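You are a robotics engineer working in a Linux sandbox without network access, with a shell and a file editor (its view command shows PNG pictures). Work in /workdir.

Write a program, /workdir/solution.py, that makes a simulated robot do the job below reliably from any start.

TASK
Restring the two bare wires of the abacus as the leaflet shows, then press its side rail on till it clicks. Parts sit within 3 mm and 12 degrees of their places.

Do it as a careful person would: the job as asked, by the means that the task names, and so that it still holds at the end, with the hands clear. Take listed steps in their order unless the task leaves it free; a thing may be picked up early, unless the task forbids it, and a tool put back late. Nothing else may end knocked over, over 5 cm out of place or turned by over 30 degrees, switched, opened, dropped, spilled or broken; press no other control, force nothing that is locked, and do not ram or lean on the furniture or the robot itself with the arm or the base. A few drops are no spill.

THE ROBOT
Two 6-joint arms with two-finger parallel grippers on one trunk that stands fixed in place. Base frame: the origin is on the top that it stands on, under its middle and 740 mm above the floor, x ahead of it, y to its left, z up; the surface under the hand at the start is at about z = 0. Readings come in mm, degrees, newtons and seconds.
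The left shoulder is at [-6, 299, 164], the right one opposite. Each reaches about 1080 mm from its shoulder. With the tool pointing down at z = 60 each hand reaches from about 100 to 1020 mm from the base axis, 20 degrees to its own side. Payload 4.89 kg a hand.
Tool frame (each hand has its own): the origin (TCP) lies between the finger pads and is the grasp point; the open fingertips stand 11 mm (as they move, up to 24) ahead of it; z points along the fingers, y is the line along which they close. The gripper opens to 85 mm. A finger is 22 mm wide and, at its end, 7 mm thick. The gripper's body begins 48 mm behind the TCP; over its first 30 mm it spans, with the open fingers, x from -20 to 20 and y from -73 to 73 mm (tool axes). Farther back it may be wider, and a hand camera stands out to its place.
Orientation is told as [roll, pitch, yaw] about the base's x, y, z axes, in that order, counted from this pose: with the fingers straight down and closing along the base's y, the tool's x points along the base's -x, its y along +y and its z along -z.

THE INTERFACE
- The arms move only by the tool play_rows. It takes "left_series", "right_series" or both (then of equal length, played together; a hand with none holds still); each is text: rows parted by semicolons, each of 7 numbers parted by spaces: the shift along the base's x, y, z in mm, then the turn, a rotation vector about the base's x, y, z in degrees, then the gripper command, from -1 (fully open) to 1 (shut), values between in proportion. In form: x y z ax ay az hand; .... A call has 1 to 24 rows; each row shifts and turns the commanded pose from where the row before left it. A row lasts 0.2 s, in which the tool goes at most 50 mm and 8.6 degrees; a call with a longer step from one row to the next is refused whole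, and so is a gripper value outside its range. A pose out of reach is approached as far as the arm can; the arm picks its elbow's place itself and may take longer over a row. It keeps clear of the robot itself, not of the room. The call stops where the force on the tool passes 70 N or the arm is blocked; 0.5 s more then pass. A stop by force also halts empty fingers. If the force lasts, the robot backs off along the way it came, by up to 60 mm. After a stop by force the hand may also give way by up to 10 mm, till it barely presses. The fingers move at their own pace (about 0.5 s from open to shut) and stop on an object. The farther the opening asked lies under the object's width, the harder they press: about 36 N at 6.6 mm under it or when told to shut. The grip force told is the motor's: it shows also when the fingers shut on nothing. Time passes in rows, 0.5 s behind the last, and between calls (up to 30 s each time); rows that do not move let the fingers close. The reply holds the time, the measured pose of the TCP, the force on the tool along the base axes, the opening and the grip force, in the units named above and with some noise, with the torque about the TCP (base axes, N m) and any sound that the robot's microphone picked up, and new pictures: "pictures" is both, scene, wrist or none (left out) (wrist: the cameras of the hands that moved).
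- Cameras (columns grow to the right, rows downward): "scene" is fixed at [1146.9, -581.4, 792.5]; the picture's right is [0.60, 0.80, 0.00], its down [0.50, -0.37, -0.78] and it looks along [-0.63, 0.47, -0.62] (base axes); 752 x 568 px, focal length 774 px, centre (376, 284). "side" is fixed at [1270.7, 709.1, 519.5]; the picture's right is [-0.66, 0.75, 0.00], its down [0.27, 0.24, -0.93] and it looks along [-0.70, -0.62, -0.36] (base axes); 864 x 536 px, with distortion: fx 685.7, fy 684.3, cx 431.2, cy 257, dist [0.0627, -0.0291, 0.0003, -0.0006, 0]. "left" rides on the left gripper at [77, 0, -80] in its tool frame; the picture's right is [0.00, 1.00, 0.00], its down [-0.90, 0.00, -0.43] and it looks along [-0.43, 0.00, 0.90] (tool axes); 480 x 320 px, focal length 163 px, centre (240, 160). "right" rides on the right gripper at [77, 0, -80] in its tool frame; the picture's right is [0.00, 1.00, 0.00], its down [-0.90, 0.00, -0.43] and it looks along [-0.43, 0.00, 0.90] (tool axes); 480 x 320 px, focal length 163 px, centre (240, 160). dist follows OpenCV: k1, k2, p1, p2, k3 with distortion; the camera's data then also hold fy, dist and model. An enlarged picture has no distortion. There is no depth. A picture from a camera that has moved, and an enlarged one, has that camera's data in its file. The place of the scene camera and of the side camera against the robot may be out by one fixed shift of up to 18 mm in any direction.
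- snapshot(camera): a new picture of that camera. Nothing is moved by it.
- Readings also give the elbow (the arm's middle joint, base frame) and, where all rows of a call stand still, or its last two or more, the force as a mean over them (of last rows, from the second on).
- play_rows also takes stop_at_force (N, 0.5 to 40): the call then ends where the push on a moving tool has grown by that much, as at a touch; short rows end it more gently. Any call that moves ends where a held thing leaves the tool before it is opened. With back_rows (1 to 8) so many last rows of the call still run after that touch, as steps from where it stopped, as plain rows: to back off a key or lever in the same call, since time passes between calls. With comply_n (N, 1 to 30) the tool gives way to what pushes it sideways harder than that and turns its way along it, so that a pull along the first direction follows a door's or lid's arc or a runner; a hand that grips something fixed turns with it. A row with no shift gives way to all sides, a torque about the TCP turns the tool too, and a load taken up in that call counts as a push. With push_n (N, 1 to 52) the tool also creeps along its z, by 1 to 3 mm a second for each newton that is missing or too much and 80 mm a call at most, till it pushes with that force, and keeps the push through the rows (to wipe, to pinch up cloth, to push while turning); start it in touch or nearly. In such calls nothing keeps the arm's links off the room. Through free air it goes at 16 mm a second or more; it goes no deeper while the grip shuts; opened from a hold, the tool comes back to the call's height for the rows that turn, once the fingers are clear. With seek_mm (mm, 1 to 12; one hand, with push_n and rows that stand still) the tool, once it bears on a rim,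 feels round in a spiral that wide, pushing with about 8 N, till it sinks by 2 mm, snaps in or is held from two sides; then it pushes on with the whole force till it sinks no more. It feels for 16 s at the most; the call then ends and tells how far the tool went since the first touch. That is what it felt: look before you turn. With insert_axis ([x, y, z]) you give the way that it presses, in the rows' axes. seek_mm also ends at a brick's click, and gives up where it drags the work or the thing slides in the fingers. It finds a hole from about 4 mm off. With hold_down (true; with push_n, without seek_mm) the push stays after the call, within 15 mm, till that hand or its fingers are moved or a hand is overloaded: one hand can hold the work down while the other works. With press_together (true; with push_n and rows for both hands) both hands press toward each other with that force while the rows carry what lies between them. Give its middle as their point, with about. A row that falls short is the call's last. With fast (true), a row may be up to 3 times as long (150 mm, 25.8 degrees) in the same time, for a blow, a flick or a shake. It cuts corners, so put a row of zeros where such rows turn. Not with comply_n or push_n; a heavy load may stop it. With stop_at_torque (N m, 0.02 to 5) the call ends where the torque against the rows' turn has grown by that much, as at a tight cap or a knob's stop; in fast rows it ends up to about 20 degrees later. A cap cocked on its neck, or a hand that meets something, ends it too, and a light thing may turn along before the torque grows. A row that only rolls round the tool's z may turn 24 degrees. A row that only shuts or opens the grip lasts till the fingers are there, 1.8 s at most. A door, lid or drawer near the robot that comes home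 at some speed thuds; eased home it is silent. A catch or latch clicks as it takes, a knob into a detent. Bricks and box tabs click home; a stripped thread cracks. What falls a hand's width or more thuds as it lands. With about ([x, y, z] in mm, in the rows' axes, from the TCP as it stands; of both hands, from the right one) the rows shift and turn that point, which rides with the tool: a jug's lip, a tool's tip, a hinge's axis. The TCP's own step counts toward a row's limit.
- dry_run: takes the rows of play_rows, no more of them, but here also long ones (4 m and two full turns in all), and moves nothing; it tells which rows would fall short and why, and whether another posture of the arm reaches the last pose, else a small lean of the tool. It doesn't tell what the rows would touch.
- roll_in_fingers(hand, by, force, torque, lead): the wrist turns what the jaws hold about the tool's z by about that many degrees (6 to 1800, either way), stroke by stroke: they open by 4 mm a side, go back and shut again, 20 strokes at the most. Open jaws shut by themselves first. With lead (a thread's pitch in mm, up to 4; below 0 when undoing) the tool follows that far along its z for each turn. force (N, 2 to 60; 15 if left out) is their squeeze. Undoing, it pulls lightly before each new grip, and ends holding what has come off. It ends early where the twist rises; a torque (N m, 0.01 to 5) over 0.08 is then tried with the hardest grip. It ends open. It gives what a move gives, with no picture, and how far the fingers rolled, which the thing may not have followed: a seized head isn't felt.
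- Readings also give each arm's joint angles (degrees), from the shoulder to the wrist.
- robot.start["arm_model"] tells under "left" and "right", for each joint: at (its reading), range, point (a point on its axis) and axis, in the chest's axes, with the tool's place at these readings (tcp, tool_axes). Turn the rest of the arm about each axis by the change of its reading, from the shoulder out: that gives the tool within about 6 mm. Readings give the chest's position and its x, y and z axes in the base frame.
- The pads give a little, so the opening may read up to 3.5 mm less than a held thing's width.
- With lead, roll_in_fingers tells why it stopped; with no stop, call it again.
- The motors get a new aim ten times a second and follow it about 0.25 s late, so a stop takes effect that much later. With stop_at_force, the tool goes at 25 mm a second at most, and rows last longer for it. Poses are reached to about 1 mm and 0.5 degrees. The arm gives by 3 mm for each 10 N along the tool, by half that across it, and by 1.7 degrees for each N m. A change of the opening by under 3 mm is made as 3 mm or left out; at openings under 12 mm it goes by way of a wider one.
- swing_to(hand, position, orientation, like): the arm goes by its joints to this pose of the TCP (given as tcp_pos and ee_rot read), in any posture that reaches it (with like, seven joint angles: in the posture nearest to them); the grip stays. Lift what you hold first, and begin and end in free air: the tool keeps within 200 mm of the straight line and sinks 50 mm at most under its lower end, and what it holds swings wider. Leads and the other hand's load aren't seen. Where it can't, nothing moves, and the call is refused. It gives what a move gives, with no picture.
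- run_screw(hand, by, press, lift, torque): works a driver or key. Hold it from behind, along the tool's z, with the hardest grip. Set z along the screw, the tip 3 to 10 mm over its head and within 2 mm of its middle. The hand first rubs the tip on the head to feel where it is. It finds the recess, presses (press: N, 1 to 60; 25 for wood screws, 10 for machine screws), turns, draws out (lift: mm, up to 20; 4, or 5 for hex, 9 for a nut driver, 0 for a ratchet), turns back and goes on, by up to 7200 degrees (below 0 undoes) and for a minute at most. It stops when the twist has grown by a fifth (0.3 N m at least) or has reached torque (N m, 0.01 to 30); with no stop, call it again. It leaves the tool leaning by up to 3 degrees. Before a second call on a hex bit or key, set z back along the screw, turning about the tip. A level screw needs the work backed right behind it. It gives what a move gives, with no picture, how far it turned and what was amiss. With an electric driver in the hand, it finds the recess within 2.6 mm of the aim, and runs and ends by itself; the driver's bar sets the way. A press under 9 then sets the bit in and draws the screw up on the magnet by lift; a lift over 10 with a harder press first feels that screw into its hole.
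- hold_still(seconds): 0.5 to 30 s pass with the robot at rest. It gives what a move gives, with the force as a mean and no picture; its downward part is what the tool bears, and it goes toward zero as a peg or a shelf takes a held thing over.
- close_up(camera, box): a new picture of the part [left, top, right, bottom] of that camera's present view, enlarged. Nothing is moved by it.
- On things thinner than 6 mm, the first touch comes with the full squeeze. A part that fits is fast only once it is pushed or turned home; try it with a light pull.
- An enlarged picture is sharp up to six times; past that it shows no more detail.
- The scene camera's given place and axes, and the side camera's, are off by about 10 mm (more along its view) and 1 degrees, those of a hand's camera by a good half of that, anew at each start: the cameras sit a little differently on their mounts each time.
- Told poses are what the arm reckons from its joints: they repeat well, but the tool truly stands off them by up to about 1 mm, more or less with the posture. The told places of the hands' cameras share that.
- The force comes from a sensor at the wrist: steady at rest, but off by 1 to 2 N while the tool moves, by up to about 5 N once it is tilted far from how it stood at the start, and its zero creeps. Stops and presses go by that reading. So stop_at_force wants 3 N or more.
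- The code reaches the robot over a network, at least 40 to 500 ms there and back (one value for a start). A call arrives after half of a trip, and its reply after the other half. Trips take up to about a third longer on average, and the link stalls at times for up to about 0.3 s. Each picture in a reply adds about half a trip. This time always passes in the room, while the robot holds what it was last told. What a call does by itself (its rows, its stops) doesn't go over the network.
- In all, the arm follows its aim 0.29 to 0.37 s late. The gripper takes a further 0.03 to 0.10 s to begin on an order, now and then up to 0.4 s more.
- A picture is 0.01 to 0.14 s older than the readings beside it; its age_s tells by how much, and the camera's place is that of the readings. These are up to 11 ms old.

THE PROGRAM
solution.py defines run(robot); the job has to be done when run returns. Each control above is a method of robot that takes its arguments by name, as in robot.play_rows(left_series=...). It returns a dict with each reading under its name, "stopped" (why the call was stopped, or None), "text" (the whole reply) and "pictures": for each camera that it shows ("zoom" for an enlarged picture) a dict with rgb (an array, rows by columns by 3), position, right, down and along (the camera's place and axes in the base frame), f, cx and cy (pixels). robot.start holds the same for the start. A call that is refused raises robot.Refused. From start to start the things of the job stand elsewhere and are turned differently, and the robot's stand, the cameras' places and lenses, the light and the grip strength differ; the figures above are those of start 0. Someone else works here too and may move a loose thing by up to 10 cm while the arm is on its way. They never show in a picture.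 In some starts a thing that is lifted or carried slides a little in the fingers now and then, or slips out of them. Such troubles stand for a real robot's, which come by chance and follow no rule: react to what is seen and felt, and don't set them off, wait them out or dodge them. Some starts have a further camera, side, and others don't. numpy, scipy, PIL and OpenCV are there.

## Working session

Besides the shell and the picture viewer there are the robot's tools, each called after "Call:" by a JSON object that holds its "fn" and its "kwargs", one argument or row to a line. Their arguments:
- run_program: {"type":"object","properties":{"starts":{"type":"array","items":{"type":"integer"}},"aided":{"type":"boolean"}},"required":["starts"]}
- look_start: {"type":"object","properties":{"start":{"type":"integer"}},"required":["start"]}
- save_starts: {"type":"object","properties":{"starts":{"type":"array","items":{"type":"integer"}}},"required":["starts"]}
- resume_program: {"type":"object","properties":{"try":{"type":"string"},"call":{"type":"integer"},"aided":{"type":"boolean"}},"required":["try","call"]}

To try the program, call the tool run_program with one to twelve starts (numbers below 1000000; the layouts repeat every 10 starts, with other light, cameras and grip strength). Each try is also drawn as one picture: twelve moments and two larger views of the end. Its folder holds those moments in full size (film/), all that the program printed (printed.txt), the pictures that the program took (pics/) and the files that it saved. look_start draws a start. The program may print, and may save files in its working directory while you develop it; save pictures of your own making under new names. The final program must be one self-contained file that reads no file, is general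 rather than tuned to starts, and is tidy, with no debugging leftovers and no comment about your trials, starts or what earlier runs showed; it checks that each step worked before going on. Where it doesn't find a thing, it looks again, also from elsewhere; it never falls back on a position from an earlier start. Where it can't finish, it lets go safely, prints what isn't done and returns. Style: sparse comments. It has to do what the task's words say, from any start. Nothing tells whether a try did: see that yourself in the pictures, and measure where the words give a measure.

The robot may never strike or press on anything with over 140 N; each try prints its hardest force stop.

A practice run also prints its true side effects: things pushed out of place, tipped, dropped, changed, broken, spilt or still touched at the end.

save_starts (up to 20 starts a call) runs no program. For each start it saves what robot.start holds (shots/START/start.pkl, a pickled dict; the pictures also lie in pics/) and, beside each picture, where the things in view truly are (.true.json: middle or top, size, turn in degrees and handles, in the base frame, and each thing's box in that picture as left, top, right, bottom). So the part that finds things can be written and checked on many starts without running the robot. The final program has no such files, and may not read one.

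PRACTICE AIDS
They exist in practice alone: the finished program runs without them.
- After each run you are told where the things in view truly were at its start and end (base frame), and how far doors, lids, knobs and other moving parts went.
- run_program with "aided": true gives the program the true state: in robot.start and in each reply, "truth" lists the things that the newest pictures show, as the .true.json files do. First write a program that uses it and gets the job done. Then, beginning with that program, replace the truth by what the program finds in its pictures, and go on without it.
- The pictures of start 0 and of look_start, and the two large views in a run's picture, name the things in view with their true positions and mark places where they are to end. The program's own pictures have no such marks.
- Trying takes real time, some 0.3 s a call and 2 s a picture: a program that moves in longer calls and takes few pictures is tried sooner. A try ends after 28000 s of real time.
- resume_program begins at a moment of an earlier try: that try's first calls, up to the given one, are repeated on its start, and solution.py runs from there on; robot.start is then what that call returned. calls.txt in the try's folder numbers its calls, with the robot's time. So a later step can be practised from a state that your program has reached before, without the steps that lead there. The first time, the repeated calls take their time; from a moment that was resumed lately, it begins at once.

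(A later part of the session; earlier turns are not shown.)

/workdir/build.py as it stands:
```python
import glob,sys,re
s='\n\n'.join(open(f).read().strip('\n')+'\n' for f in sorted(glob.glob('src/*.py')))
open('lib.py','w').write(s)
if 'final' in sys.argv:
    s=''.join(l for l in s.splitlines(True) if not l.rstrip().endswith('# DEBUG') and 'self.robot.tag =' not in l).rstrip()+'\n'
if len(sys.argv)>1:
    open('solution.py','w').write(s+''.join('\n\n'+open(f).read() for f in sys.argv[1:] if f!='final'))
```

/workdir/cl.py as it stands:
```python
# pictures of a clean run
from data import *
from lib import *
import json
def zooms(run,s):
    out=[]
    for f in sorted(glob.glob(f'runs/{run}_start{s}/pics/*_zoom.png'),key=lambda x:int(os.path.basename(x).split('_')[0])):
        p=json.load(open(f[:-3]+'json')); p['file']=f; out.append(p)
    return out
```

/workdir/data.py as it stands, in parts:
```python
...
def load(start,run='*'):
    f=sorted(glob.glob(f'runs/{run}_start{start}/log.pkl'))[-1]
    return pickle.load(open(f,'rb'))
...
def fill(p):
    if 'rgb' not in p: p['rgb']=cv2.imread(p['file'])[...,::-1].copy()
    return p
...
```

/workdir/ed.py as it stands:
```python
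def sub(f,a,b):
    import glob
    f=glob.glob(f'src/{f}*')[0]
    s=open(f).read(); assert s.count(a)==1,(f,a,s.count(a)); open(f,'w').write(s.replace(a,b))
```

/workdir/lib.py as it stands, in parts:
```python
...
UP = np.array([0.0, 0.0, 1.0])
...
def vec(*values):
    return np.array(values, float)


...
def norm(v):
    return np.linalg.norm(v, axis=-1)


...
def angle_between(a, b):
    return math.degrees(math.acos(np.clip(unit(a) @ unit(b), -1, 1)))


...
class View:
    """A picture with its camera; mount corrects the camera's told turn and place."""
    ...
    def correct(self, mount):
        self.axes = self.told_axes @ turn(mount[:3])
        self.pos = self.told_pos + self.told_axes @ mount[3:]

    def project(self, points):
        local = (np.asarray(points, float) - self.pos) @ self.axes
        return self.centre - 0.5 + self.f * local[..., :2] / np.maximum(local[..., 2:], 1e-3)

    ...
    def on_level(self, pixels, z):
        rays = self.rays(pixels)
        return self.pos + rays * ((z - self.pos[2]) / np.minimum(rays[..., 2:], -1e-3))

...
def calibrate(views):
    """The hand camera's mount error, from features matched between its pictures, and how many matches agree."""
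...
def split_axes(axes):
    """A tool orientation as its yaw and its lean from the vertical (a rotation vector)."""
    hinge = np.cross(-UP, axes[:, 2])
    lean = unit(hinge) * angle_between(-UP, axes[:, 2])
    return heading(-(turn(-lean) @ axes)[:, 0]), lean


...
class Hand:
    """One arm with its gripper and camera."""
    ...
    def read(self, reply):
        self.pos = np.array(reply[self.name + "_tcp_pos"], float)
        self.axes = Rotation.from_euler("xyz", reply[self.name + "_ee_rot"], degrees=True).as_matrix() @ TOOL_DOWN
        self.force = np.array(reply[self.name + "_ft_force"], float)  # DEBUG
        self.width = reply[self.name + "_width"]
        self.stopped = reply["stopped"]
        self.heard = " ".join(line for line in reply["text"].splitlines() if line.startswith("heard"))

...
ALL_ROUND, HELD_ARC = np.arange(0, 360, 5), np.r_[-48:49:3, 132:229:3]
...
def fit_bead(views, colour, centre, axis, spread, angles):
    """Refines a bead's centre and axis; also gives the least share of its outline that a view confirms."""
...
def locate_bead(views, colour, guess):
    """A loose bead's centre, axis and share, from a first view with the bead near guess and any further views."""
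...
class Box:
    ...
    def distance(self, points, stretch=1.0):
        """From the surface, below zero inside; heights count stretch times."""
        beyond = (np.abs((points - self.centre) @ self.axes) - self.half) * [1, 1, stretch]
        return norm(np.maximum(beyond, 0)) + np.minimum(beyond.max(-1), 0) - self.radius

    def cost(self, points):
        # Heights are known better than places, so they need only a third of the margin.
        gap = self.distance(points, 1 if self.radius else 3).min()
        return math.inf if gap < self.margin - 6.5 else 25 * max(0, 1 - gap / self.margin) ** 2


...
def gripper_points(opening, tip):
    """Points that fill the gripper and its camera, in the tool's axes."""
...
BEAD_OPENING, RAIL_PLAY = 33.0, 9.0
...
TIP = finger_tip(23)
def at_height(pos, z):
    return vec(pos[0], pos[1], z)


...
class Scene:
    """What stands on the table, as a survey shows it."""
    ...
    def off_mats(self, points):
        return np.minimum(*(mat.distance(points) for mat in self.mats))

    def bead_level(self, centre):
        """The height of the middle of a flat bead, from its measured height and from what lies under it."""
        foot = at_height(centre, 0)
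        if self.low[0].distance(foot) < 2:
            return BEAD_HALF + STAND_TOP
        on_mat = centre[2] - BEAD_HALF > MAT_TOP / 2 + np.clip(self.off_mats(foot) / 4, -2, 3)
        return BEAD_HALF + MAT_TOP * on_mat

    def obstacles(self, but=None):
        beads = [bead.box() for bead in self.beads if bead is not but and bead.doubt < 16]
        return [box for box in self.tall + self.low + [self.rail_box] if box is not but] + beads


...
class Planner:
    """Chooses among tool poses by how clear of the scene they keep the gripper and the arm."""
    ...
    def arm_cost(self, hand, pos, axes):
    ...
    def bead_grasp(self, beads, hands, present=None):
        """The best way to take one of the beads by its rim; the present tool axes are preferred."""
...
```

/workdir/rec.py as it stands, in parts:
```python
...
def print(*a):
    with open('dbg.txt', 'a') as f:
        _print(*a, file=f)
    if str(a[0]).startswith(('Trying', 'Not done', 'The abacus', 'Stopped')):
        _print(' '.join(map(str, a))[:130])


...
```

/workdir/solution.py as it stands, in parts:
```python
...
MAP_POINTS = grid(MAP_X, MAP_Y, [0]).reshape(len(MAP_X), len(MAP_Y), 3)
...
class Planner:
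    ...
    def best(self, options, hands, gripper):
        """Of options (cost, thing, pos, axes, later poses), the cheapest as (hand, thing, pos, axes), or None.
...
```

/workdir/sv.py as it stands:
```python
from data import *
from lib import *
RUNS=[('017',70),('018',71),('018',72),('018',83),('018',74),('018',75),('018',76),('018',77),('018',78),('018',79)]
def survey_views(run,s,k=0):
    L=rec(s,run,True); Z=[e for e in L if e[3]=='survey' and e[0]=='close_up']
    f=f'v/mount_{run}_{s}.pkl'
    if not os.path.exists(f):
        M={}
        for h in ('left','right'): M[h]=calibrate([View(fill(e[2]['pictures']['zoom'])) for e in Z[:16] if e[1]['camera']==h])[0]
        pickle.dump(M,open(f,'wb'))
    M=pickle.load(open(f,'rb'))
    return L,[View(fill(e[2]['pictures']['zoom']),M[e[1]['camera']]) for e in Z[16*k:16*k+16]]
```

View /workdir/v/a.png

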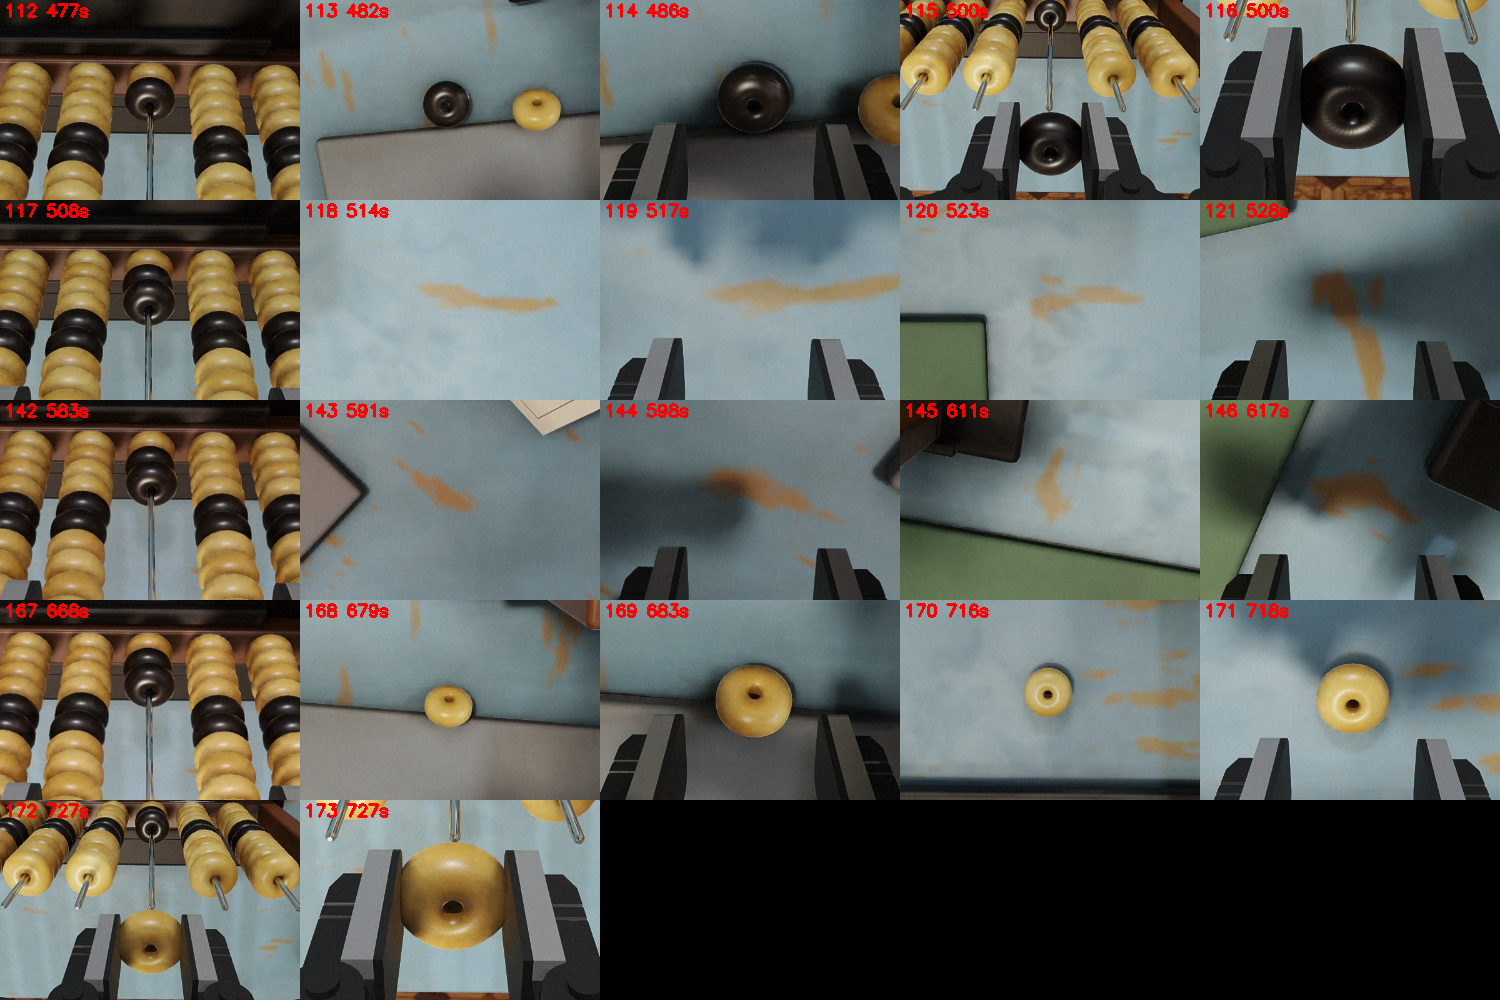

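```bash
cd /workdir && cat > t_164.py <<'E'
from cl import *
C=[l.split() for l in open('runs/037_start164/calls.txt')]
T=[float(c[1]) for c in C if c[3]=='close_up']
Z=zooms('037',164)
wide=[k for k,p in enumerate(Z) if p['position'][2]>345 and abs(p['f']-Z[0]['f'])<1]
print(wide,[T[k] for k in wide[::20]])
for a in range(0,len(wide),20):
    V=[];mounts=[]
    for part in (wide[a:a+10],wide[a+10:a+20]):
        own=[View(fill(Z[k])) for k in part]; m=calibrate(own); mounts.append(m); V+=own
        for v in own: v.correct(m[0])
    S=Scene(V,vec(505,-120,0,90),None)
    pickle.dump((S,mounts),open(f'v/S164_{a//20}.pkl','wb'))
    print(T[wide[a]],mounts,[(b.colour[0],*b.centre.astype(int).tolist(),round(float(b.doubt))) for b in S.beads if b.doubt<30][:24])
E
timeout 550 python3 t_164.py
python3 - <<'E'
import glob,re,numpy as np
R=[]
for d in sorted(glob.glob('/workdir/runs/036_*')+glob.glob('/workdir/runs/023_*')):
    L=open(d+'/dbg.txt').read().splitlines()
    for i,l in enumerate(L):
        m=re.match(r'  sight (\w+) .* tilt (\d+) share ([\d.]+) last ([\d.]+)',l)
        if m:
            second=L[i-2].startswith('  sight') and not L[i+1].startswith('  raw') or L[i+1].startswith('  plan')
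            if max(float(m[3]),float(m[4]))<0.85 or float(m[4])<0.75: print(d[-12:],l,'|',L[i+1][:30],'|',L[i+2][:50])
E
```

```text
[0, 1, 2, 3, 4, 5, 6, 7, 8, 9, 10, 11, 12, 13, 14, 15, 16, 17, 18, 19, 57, 58, 59, 60, 61, 62, 63, 64, 65, 66, 67, 68, 69, 70, 71, 72, 73, 74, 75, 76, 122, 123, 124, 125, 126, 127, 128, 129, 130, 131, 132, 133, 134, 135, 136, 137, 138, 139, 140, 141, 147, 148, 149, 150, 151, 152, 153, 154, 155, 156, 157, 158, 159, 160, 161, 162, 163, 164, 165, 166] [4.0, 255.3, 539.4, 625.3]
4.0 [(array([  0.26,   0.16,  -0.48,  -3.81,  -0.95, -10.47]), 1120), (array([ 0.96, -0.23, -0.59,  0.36,  8.1 , -4.38]), 584)] [('d', 592, 58, 6, 0), ('l', 494, -338, 16, 0), ('l', 496, -398, 16, 0), ('l', 426, -188, 6, 0), ('d', 558, -456, 16, 0), ('l', 560, -340, 16, 0), ('d', 596, 158, 16, 0), ('l', 418, -526, 6, 0), ('l', 626, -398, 16, 0), ('l', 558, -396, 16, 0), ('l', 680, -48, 6, 0), ('d', 472, -454, 16, 0), ('l', 504, 122, 16, 0), ('l', 546, 68, 16, 0), ('d', 478, 26, 6, 21)]
255.3 [(array([ 0.63, -0.03, -0.47, -1.05,  5.21, -6.06]), 596), (array([ 0.37,  0.11, -0.36, -4.37, -0.67, -9.63]), 1064)] [('d', 592, 58, 6, 0), ('l', 424, -186, 6, 0), ('d', 596, 158, 16, 0), ('l', 610, -354, 16, 0), ('l', 626, -398, 16, 0), ('l', 680, -48, 6, 0), ('l', 504, 120, 16, 0), ('l', 546, 68, 16, 0), ('d', 478, 26, 6, 23)]
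539.4 [(array([ 0.44, -0.07, -0.48, -0.52,  3.79, -5.59]), 674), (array([ 0.38,  0.18, -0.3 , -3.92, -0.22, -8.96]), 930)] [('l', 546, 68, 16, 0), ('d', 480, 26, 6, 20)]
625.3 [(array([ 0.68, -0.21, -0.63,  0.94,  6.46, -5.82]), 537), (array([  0.28,   0.14,  -0.31,  -4.77,  -1.57, -11.27]), 1057)] [('l', 546, 66, 16, 0), ('d', 478, 26, 6, 24)]
023_start101   sight dark [494.7 240.    6. ] tilt 0 share 0.49 last 0.58 |   plan left -110 [-26.  10.    |   grip [ 0.1 -0.3  1.3] 24.0 [0.1 0.4 1.1]
023_start101   sight light [ 658.1 -369.8    6.1] tilt 0 share 0.00 last 0.00 | Trying again: a bead is not wh | survey [5.05243323e+02 7.97641853e+01 5.26835244e-
023_start102   sight dark [598.1  41.3   5.1] tilt 40 share 0.53 last 0.71 |   plan right -83 [ 0. -0.  0.] |   grip [-0.3 -0.1  0.7] 22.8 [ 0.1  0.2 -0.3]
023_start106   sight dark [580.7  58.    8.9] tilt 43 share 0.56 last 0.67 |   plan right -68 [26. 10. -0.] |   grip [ 1.3 -0.7  4.6] 18.9 [ 1.5 -5.  10.4]
023_start108   sight light [ 625.1 -150.3   16.1] tilt 0 share 0.68 last 0.81 |   raw [ 624.9 -150.    18.2] t |   sight light [ 625.7 -150.    16.1] tilt 0 share 
023_start108   sight light [ 625.7 -150.    16.1] tilt 0 share 0.40 last 0.75 |   plan left -60 [ 0. -0.  0.]  |   grip [ 0.  -0.2  0.6] 24.0 [-0.7  0.8  0. ]
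023_start109   sight light [ 491.6 -394.6   27.9] tilt 1 share 0.00 last 0.00 | Trying again: a bead is not wh | survey [ 5.05464039e+02 -1.19990745e+02  3.9155835
036_start131   sight dark [495.9 239.5   6. ] tilt 0 share 0.54 last 0.74 |   plan left -100 [-28.   5.    |   grip [-0.4 -0.3 -0.9] 24.4 [-0.1 -0.2 -1.6]
036_start136   sight light [481.  123.8  30.7] tilt 8 share 0.00 last 0.00 | Trying again: a bead is not wh | survey [ 5.04749765e+02 -1.18906538e+02 -7.2917928
036_start138   sight light [492.8 -84.9  16.1] tilt 0 share 0.00 last 0.00 | Trying again: a bead is not wh | survey [ 5.05074609e+02  1.30723626e+02 -1.7830741
036_start144   sight dark [ 476.5 -451.7    6. ] tilt 0 share 0.00 last 0.00 | Trying again: a bead is not wh | survey [ 5.04450122e+02 -1.19200404e+02 -1.3076083
```

Call:
{"fn": "save_starts", "kwargs": {
  "starts": [164]
}}

```text
shots/164: start.pkl, pics/000_scene.true.json, pics/000_right.true.json, pics/000_left.true.json, pics/000_side.true.json
```

```bash
cd /workdir && grep -B6 -A8 -E "raw \[54[0-9]\.[0-9]* +6[0-9]\." runs/036_start134/dbg.txt runs/036_start144/dbg.txt runs/023_start104/dbg.txt | cut -c1-170 | grep -E "raw|sight|plan|grip|STEP|lay"; head -3 runs/036_start134/dbg.txt | cut -c1-500; cat t_plan.py | head -30
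```

```text
runs/036_start134/dbg.txt-STEP str 1 3
runs/036_start134/dbg.txt:  raw [546.4  67.7   7.1] tilt 84
runs/036_start134/dbg.txt-  sight light [546.4  67.7   7.1] tilt 84 share 1.00 last 1.00
runs/036_start134/dbg.txt:  raw [545.9  68.3  11.3] tilt 59
runs/036_start134/dbg.txt-  sight light [545.8  68.2  11.3] tilt 59 share 0.71 last 0.99
runs/036_start134/dbg.txt-  plan right -93 [-7.  0.  0.] [ 6.   0.  20.3]
runs/036_start134/dbg.txt-  grip [ 0.4 -0.3  0.4] 22.4 [0.4 0.9 0.1]
runs/036_start134/dbg.txt-  lay [ 0.51 -0.01  0.86] [ 408.2 -128.3    9.9]
runs/036_start134/dbg.txt-  raw [ 403.9 -126.4    6.3] tilt 3
runs/036_start134/dbg.txt-  sight light [ 404.  -126.4    6.1] tilt 0 share 1.00 last 1.00
runs/036_start134/dbg.txt-  raw [ 404.  -126.3    5.8] tilt 4
runs/036_start134/dbg.txt-  sight light [ 403.9 -126.3    6.1] tilt 0 share 0.99 last 0.96
runs/036_start144/dbg.txt-STEP str 0 6
runs/036_start144/dbg.txt:  raw [546.1  69.1  15. ] tilt 58
runs/036_start144/dbg.txt-  sight light [546.1  69.1  15. ] tilt 58 share 1.00 last 1.00
runs/036_start144/dbg.txt:  raw [546.5  68.9  12.9] tilt 59
runs/036_start144/dbg.txt-  sight light [546.4  68.9  12.9] tilt 59 share 0.89 last 0.92
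runs/036_start144/dbg.txt-  plan right -95 [ 7. -1.  0.] [-6.   0.  21.3]
runs/036_start144/dbg.txt-  grip [0.2 0.6 0.6] 22.4 [-0.4 -0.6  0.2]
runs/036_start144/dbg.txt-  lay [0.29 0.   0.96] [ 408.4 -127.9   11.9]
runs/036_start144/dbg.txt-  raw [ 408.4 -128.8    6.2] tilt 2
runs/036_start144/dbg.txt-  sight light [ 408.5 -128.8    6.1] tilt 0 share 1.00 last 1.00
runs/036_start144/dbg.txt-  raw [ 408.4 -128.8    6.4] tilt 3
runs/036_start144/dbg.txt-  sight light [ 408.6 -128.9    6.1] tilt 0 share 0.92 last 0.97
runs/023_start104/dbg.txt-STEP str 1 0
runs/023_start104/dbg.txt:  raw [546.1  69.   15.2] tilt 60
runs/023_start104/dbg.txt-  sight light [546.1  69.   15.2] tilt 60 share 1.00 last 1.00
runs/023_start104/dbg.txt:  raw [547.   68.9  13. ] tilt 60
runs/023_start104/dbg.txt-  sight light [547.1  68.7  13. ] tilt 60 share 0.86 last 0.96
runs/023_start104/dbg.txt-  plan right -94 [ 0. -0.  0.] [ 6.   0.  19.3]
runs/023_start104/dbg.txt-  grip [0.3 0.1 0.1] 22.6 [0.3 0.2 0. ]
runs/023_start104/dbg.txt-  lay [0.42 0.   0.91] [ 407.8 -127.6    9.9]
runs/023_start104/dbg.txt-  raw [ 405.8 -126.5    6.2] tilt 2
runs/023_start104/dbg.txt-  sight light [ 405.9 -126.6    6.1] tilt 0 share 1.00 last 1.00
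runs/023_start104/dbg.txt-  raw [ 405.7 -126.5    6.8] tilt 2
runs/023_start104/dbg.txt-  sight light [ 406.1 -126.5    6.1] tilt 0 share 1.00 last 1.00
STEP str 0 0
survey [ 506. -120.    0.   90.] 0.81 [620.  296.    0.  -43.2] 0.85 [('d', 592, 58, 0), ('d', 472, -452, 0), ('l', 426, -186, 0), ('d', 556, -454, 0), ('l', 494, -336, 0), ('l', 496, -396, 0), ('d', 596, 158, 0), ('l', 418, -524, 0), ('l', 560, -338, 0), ('l', 680, -46, 0), ('l', 626, -396, 0), ('l', 558, -394, 0), ('l', 502, 122, 0), ('l', 546, 68, 0), ('d', 478, 26, 17)]
gauge right [-0.1   0.14 -0.48 -0.01 -0.62 -0.23] [ 505.04 -119.84    0.     90.59] [0.95 0.92 0.92 0.99 1.  ]
from sv import *
import time,sys
for run,s in RUNS:
    f=f'v/scene{s}.pkl'; L=rec(s,run,True)
    if not os.path.exists(f) or 'new' in sys.argv:
        pickle.dump(Scene(survey_views(run,s)[1],None,np.arange(-180,180,6)),open(f,'wb'))
    S=pickle.load(open(f,'rb'))
    for b in S.beads: b.axis=UP
    class R: start=L[0][2]
    H=[Hand(R,n) for n in('left','right')]; P=Planner(S,H); t=time.time()
    def gap(h,pos,ax):
        b=arm_balls(h,pos,ax); return round(min((box.distance(b[:,:3])-b[:,3]).min() for box in S.tall[1:3]))
    c=at_height(S.rail,20); h,_,pos,tool=P.rail_grasp(c,spin(S.rail[3]),{k:(k.name=='left')*.6 for k in H}); lp,la=lookout(c,split_axes(tool)[0])
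    V=[P.vantage(h,lp,la,w*la[:,1]) for w in(1,-1)]
    print(s,'rail',S.rail.round(),h.name,round(split_axes(tool)[0]),((c-pos)@tool).round(),'gap',gap(h,pos,tool),gap(h,at_height(pos,250),tool),[(round((v-lp)@la[:,1]),gap(h,v,la)) for v in V],end='\n    ')
    for b in S.beads:
        if b.doubt<10:
            ch=P.bead_grasp([b],{h:0 for h in H})
            if ch is None: print('NONE',b.centre[:2],round(b.doubt),end=' ')
            elif gap(ch[0],*ch[2:])<15 or norm(split_axes(ch[3])[1])>1: print(ch[0].name[0],b.centre[:2],'yaw',round(split_axes(ch[3])[0]),'lean',round(norm(split_axes(ch[3])[1])),'gap',gap(ch[0],*ch[2:]),end='; ')
    print('%.0fs'%(time.time()-t))
```

```bash
cd /workdir && cat > t_164b.py <<'E'
from cl import *
import time
class R: start=pickle.load(open('shots/164/start.pkl','rb'))
H=[Hand(R,n) for n in('left','right')]
def detail(P,b):
    S=P.scene; out=[]
    ch=P.bead_grasp([b],{h:0 for h in H})
    if ch is None: return None
    h,_,pos,axes=ch
    pts=gripper_points(BEAD_OPENING,TIP)@axes.T+pos
    obs=[S.table]+S.obstacles(b)
    return h.name,round(split_axes(axes)[0]),split_axes(axes)[1].round(),((b.centre-pos)@axes).round(1),[(k,round(float(o.cost(pts)),1)) for k,o in enumerate(obs) if o.distance(pos)<130 and o.cost(pts)>0],round(P.arm_cost(h,pos,axes),1)
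for n in range(4):
    S,m=pickle.load(open(f'v/S164_{n}.pkl','rb'))
    for b in S.beads: b.axis=UP
    P=Planner(S,H)
    b=[b for b in S.beads if norm(b.centre[:2]-(546,68))<8][0]
    print(n,b.centre,S.off_mats(at_height(b.centre,0)).round(1),[x.centre[:2] for x in S.mats],detail(P,b))
    b.centre[2]=6.05; print('   low',detail(P,b)); b.centre[2]=16.05
    print('   ',[(x.colour[0],*x.centre.astype(int).tolist(),round(float(x.doubt))) for x in S.beads if x.doubt>10 and x.colour=='light'][:8])
E
timeout 550 python3 t_164b.py
```

```text
0 [546.    68.    16.05] 4.4 [array([ 526., -396.]), array([532., 174.])] ('right', 10, array([ 0., -0.,  0.]), array([ 0. ,  0. , 19.3]), [], np.float64(2.3))
   low ('right', 90, array([ 0., -0.,  0.]), array([-6. ,  0. , 19.3]), [(1, 0.0), (10, 78.4)], np.float64(2.3))
    [('l', 276, -168, 6, 32), ('l', 374, 320, 6, 33), ('l', 252, -686, 6, 35)]
1 [546.    68.    16.05] 4.4 [array([ 524., -396.]), array([532., 174.])] ('right', 10, array([ 0., -0.,  0.]), array([ 0. ,  0. , 19.3]), [], np.float64(2.3))
   low ('right', 90, array([ 0., -0.,  0.]), array([-6. ,  0. , 19.3]), [(1, 0.0), (10, 78.4)], np.float64(2.3))
    [('l', 274, -168, 6, 32), ('l', 374, 320, 6, 34), ('l', 632, 312, 6, 34), ('l', 376, -262, 6, 34), ('l', 572, -270, 6, 36), ('l', 252, -688, 6, 36)]
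2 [546.    68.    16.05] 4.6 [array([ 524., -396.]), array([534., 174.])] ('right', 10, array([ 0., -0.,  0.]), array([ 0. ,  0. , 19.3]), [], np.float64(2.3))
   low ('right', 90, array([ 0., -0.,  0.]), array([-6. ,  0. , 19.3]), [(1, 0.0), (10, 74.0)], np.float64(2.3))
    [('l', 376, 322, 6, 32), ('l', 710, 242, 6, 33), ('l', 632, 312, 6, 33), ('l', 572, -272, 6, 35)]
3 [546.    66.    16.05] 6.4 [array([ 526., -396.]), array([532., 174.])] ('right', 10, array([ 0., -0.,  0.]), array([ 0. ,  0. , 19.3]), [], np.float64(2.3))
   low ('right', 90, array([ 0., -0.,  0.]), array([-6. ,  0. , 19.3]), [(1, 0.0), (10, 36.1)], np.float64(2.3))
    [('l', 276, -168, 6, 32), ('l', 376, 320, 6, 32), ('l', 632, 310, 6, 35), ('l', 254, -690, 6, 35)]
```

```bash
cd /workdir && cat > t_164c.py <<'E'
from cl import *
Z=zooms('037',164)
S,m=pickle.load(open('v/S164_2.pkl','rb'))
mount=m[0][0]
for a,b in ((118,119),(120,121),(143,144),(145,146),(168,169),(170,171)):
    V=[View(fill(Z[k]),mount) for k in (a,b)]
    h,w=V[0].rgb.shape[:2]; c=V[0].on_level(vec(w/2,h/2),6.05); out=''
    for n in (1,2):
        centre,axis,share=locate_bead(V[:n],'light',c); view=V[n-1]
        level=S.bead_level(centre)
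        leaning,lying=(fit_bead([view],'light',*pose,(2,2,.1,1,1),ALL_ROUND) for pose in ((centre,axis),(view.on_level(view.project(centre),level),UP)))
        tilt=angle_between(axis*np.sign(axis[2]),UP)
        out+=' | %s tilt %.0f share %.2f lean %.2f lie %.2f bottom %.1f'%(centre.round(1),tilt,share,leaning[2],lying[2],centre[2]-6.05-6.2*math.sin(math.radians(tilt)))
        c=centre
    print(a,out)
E
timeout 550 python3 t_164c.py
python3 - <<'E'
import glob,re,math,numpy as np
R=[]
for d in sorted(glob.glob('/workdir/runs/036_*')+glob.glob('/workdir/runs/02[23]_*')):
    L=open(d+'/dbg.txt').read().splitlines()
    for i,l in enumerate(L):
        if l.startswith('  plan') and L[i-1].startswith('  sight') and L[i-2].startswith('  raw'):
            z=float(re.search(r'\[(.*?)\]',L[i-2]).group(1).split()[2]); t=float(L[i-2].split()[-1])
            R.append((round(z-6.05-6.2*math.sin(math.radians(t)),1),z,t,L[i-1].split()[1],d[-12:]))
print(len(R),sorted(R)[:12])
E
```

```text
118  | [ 272.  -170.4    6.1] tilt 86 share 0.49 lean 0.47 lie 0.19 bottom -6.2 | [ 273.9 -170.5    3.8] tilt 70 share 0.36 lean 0.39 lie 0.11 bottom -8.1
120  | [ 375.3 -261.2    5.9] tilt 89 share 0.51 lean 0.46 lie 0.35 bottom -6.4 | [ 376.  -262.3    1.1] tilt 89 share 0.44 lean 0.35 lie 0.31 bottom -11.2
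143  | [375.2 323.5   5.9] tilt 85 share 0.56 lean 0.57 lie 0.19 bottom -6.3 | [373.4 323.1  13.4] tilt 85 share 0.28 lean 0.25 lie 0.26 bottom 1.1
145  | [ 574.5 -269.1    6.1] tilt 90 share 0.51 lean 0.47 lie 0.14 bottom -6.2 | [ 574.6 -269.6    3. ] tilt 89 share 0.42 lean 0.33 lie 0.24 bottom -9.2
168  | [548.3  69.8   7.8] tilt 27 share 1.00 lean 1.00 lie 0.44 bottom -1.0 | [548.   68.6  10.8] tilt 58 share 0.88 lean 1.00 lie 0.88 bottom -0.5
170  | [ 403.1 -129.     6.6] tilt 3 share 1.00 lean 1.00 lie 1.00 bottom 0.2 | [ 403.2 -128.9    6.3] tilt 2 share 1.00 lean 1.00 lie 1.00 bottom -0.0
469 [(-4.9, 5.1, 40.0, 'dark', '023_start102'), (-3.0, 3.7, 6.0, 'light', '036_start144'), (-2.2, 4.2, 3.0, 'light', '/022_start93'), (-2.2, 4.4, 5.0, 'light', '036_start133'), (-2.0, 4.5, 4.0, 'light', '/022_start98'), (-1.4, 5.2, 5.0, 'light', '036_start135'), (-1.4, 8.9, 43.0, 'dark', '023_start106'), (-1.3, 5.1, 3.0, 'light', '036_start131'), (-1.1, 5.5, 5.0, 'light', '/022_start97'), (-1.0, 5.0, 0.0, 'light', '023_start107'), (-1.0, 5.4, 3.0, 'light', '036_start134'), (-1.0, 5.5, 4.0, 'light', '036_start134')]
```

```bash
cd /workdir && python3 - <<'E'
from ed import sub
sub('60','''        return share > 0.45 or last_share > 0.65
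''','''        return share > 0.45 + min(bead.doubt, 30) / 150 or last_share > 0.65
''')
sub('40','''            found.append((best[i, j], colour, MAP_POINTS[i, j] + UP * levels[scores[:, i, j].argmax()]))
''','''            # A bead that overlaps a mat lies on it or leans on its edge.
            level = levels[max(scores[:, i, j].argmax(), int(off_mats[i, j] < 9))]
            found.append((best[i, j], colour, MAP_POINTS[i, j] + level * UP))
''')
E
python3 build.py final && cp solution.py v/sol_038.py && rm -rf v/src_038 && cp -r src v/src_038 && diff v/sol_037.py solution.py; timeout 500 python3 t_164.py | tail -2 | cut -c1-400
```

```text
808c808,810
<             found.append((best[i, j], colour, MAP_POINTS[i, j] + UP * levels[scores[:, i, j].argmax()]))
---
>             # A bead that overlaps a mat lies on it or leans on its edge.
>             level = levels[max(scores[:, i, j].argmax(), int(off_mats[i, j] < 9))]
>             found.append((best[i, j], colour, MAP_POINTS[i, j] + level * UP))
1229c1231
<         return share > 0.45 or last_share > 0.65
---
>         return share > 0.45 + min(bead.doubt, 30) / 150 or last_share > 0.65
539.4 [(array([ 0.44, -0.07, -0.48, -0.52,  3.79, -5.59]), 674), (array([ 0.38,  0.18, -0.3 , -3.92, -0.22, -8.96]), 930)] [('l', 546, 68, 16, 0), ('d', 480, 26, 6, 20)]
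625.3 [(array([ 0.68, -0.21, -0.63,  0.94,  6.46, -5.82]), 537), (array([  0.28,   0.14,  -0.31,  -4.77,  -1.57, -11.27]), 1057)] [('l', 546, 66, 16, 0), ('d', 478, 26, 6, 24)]
```

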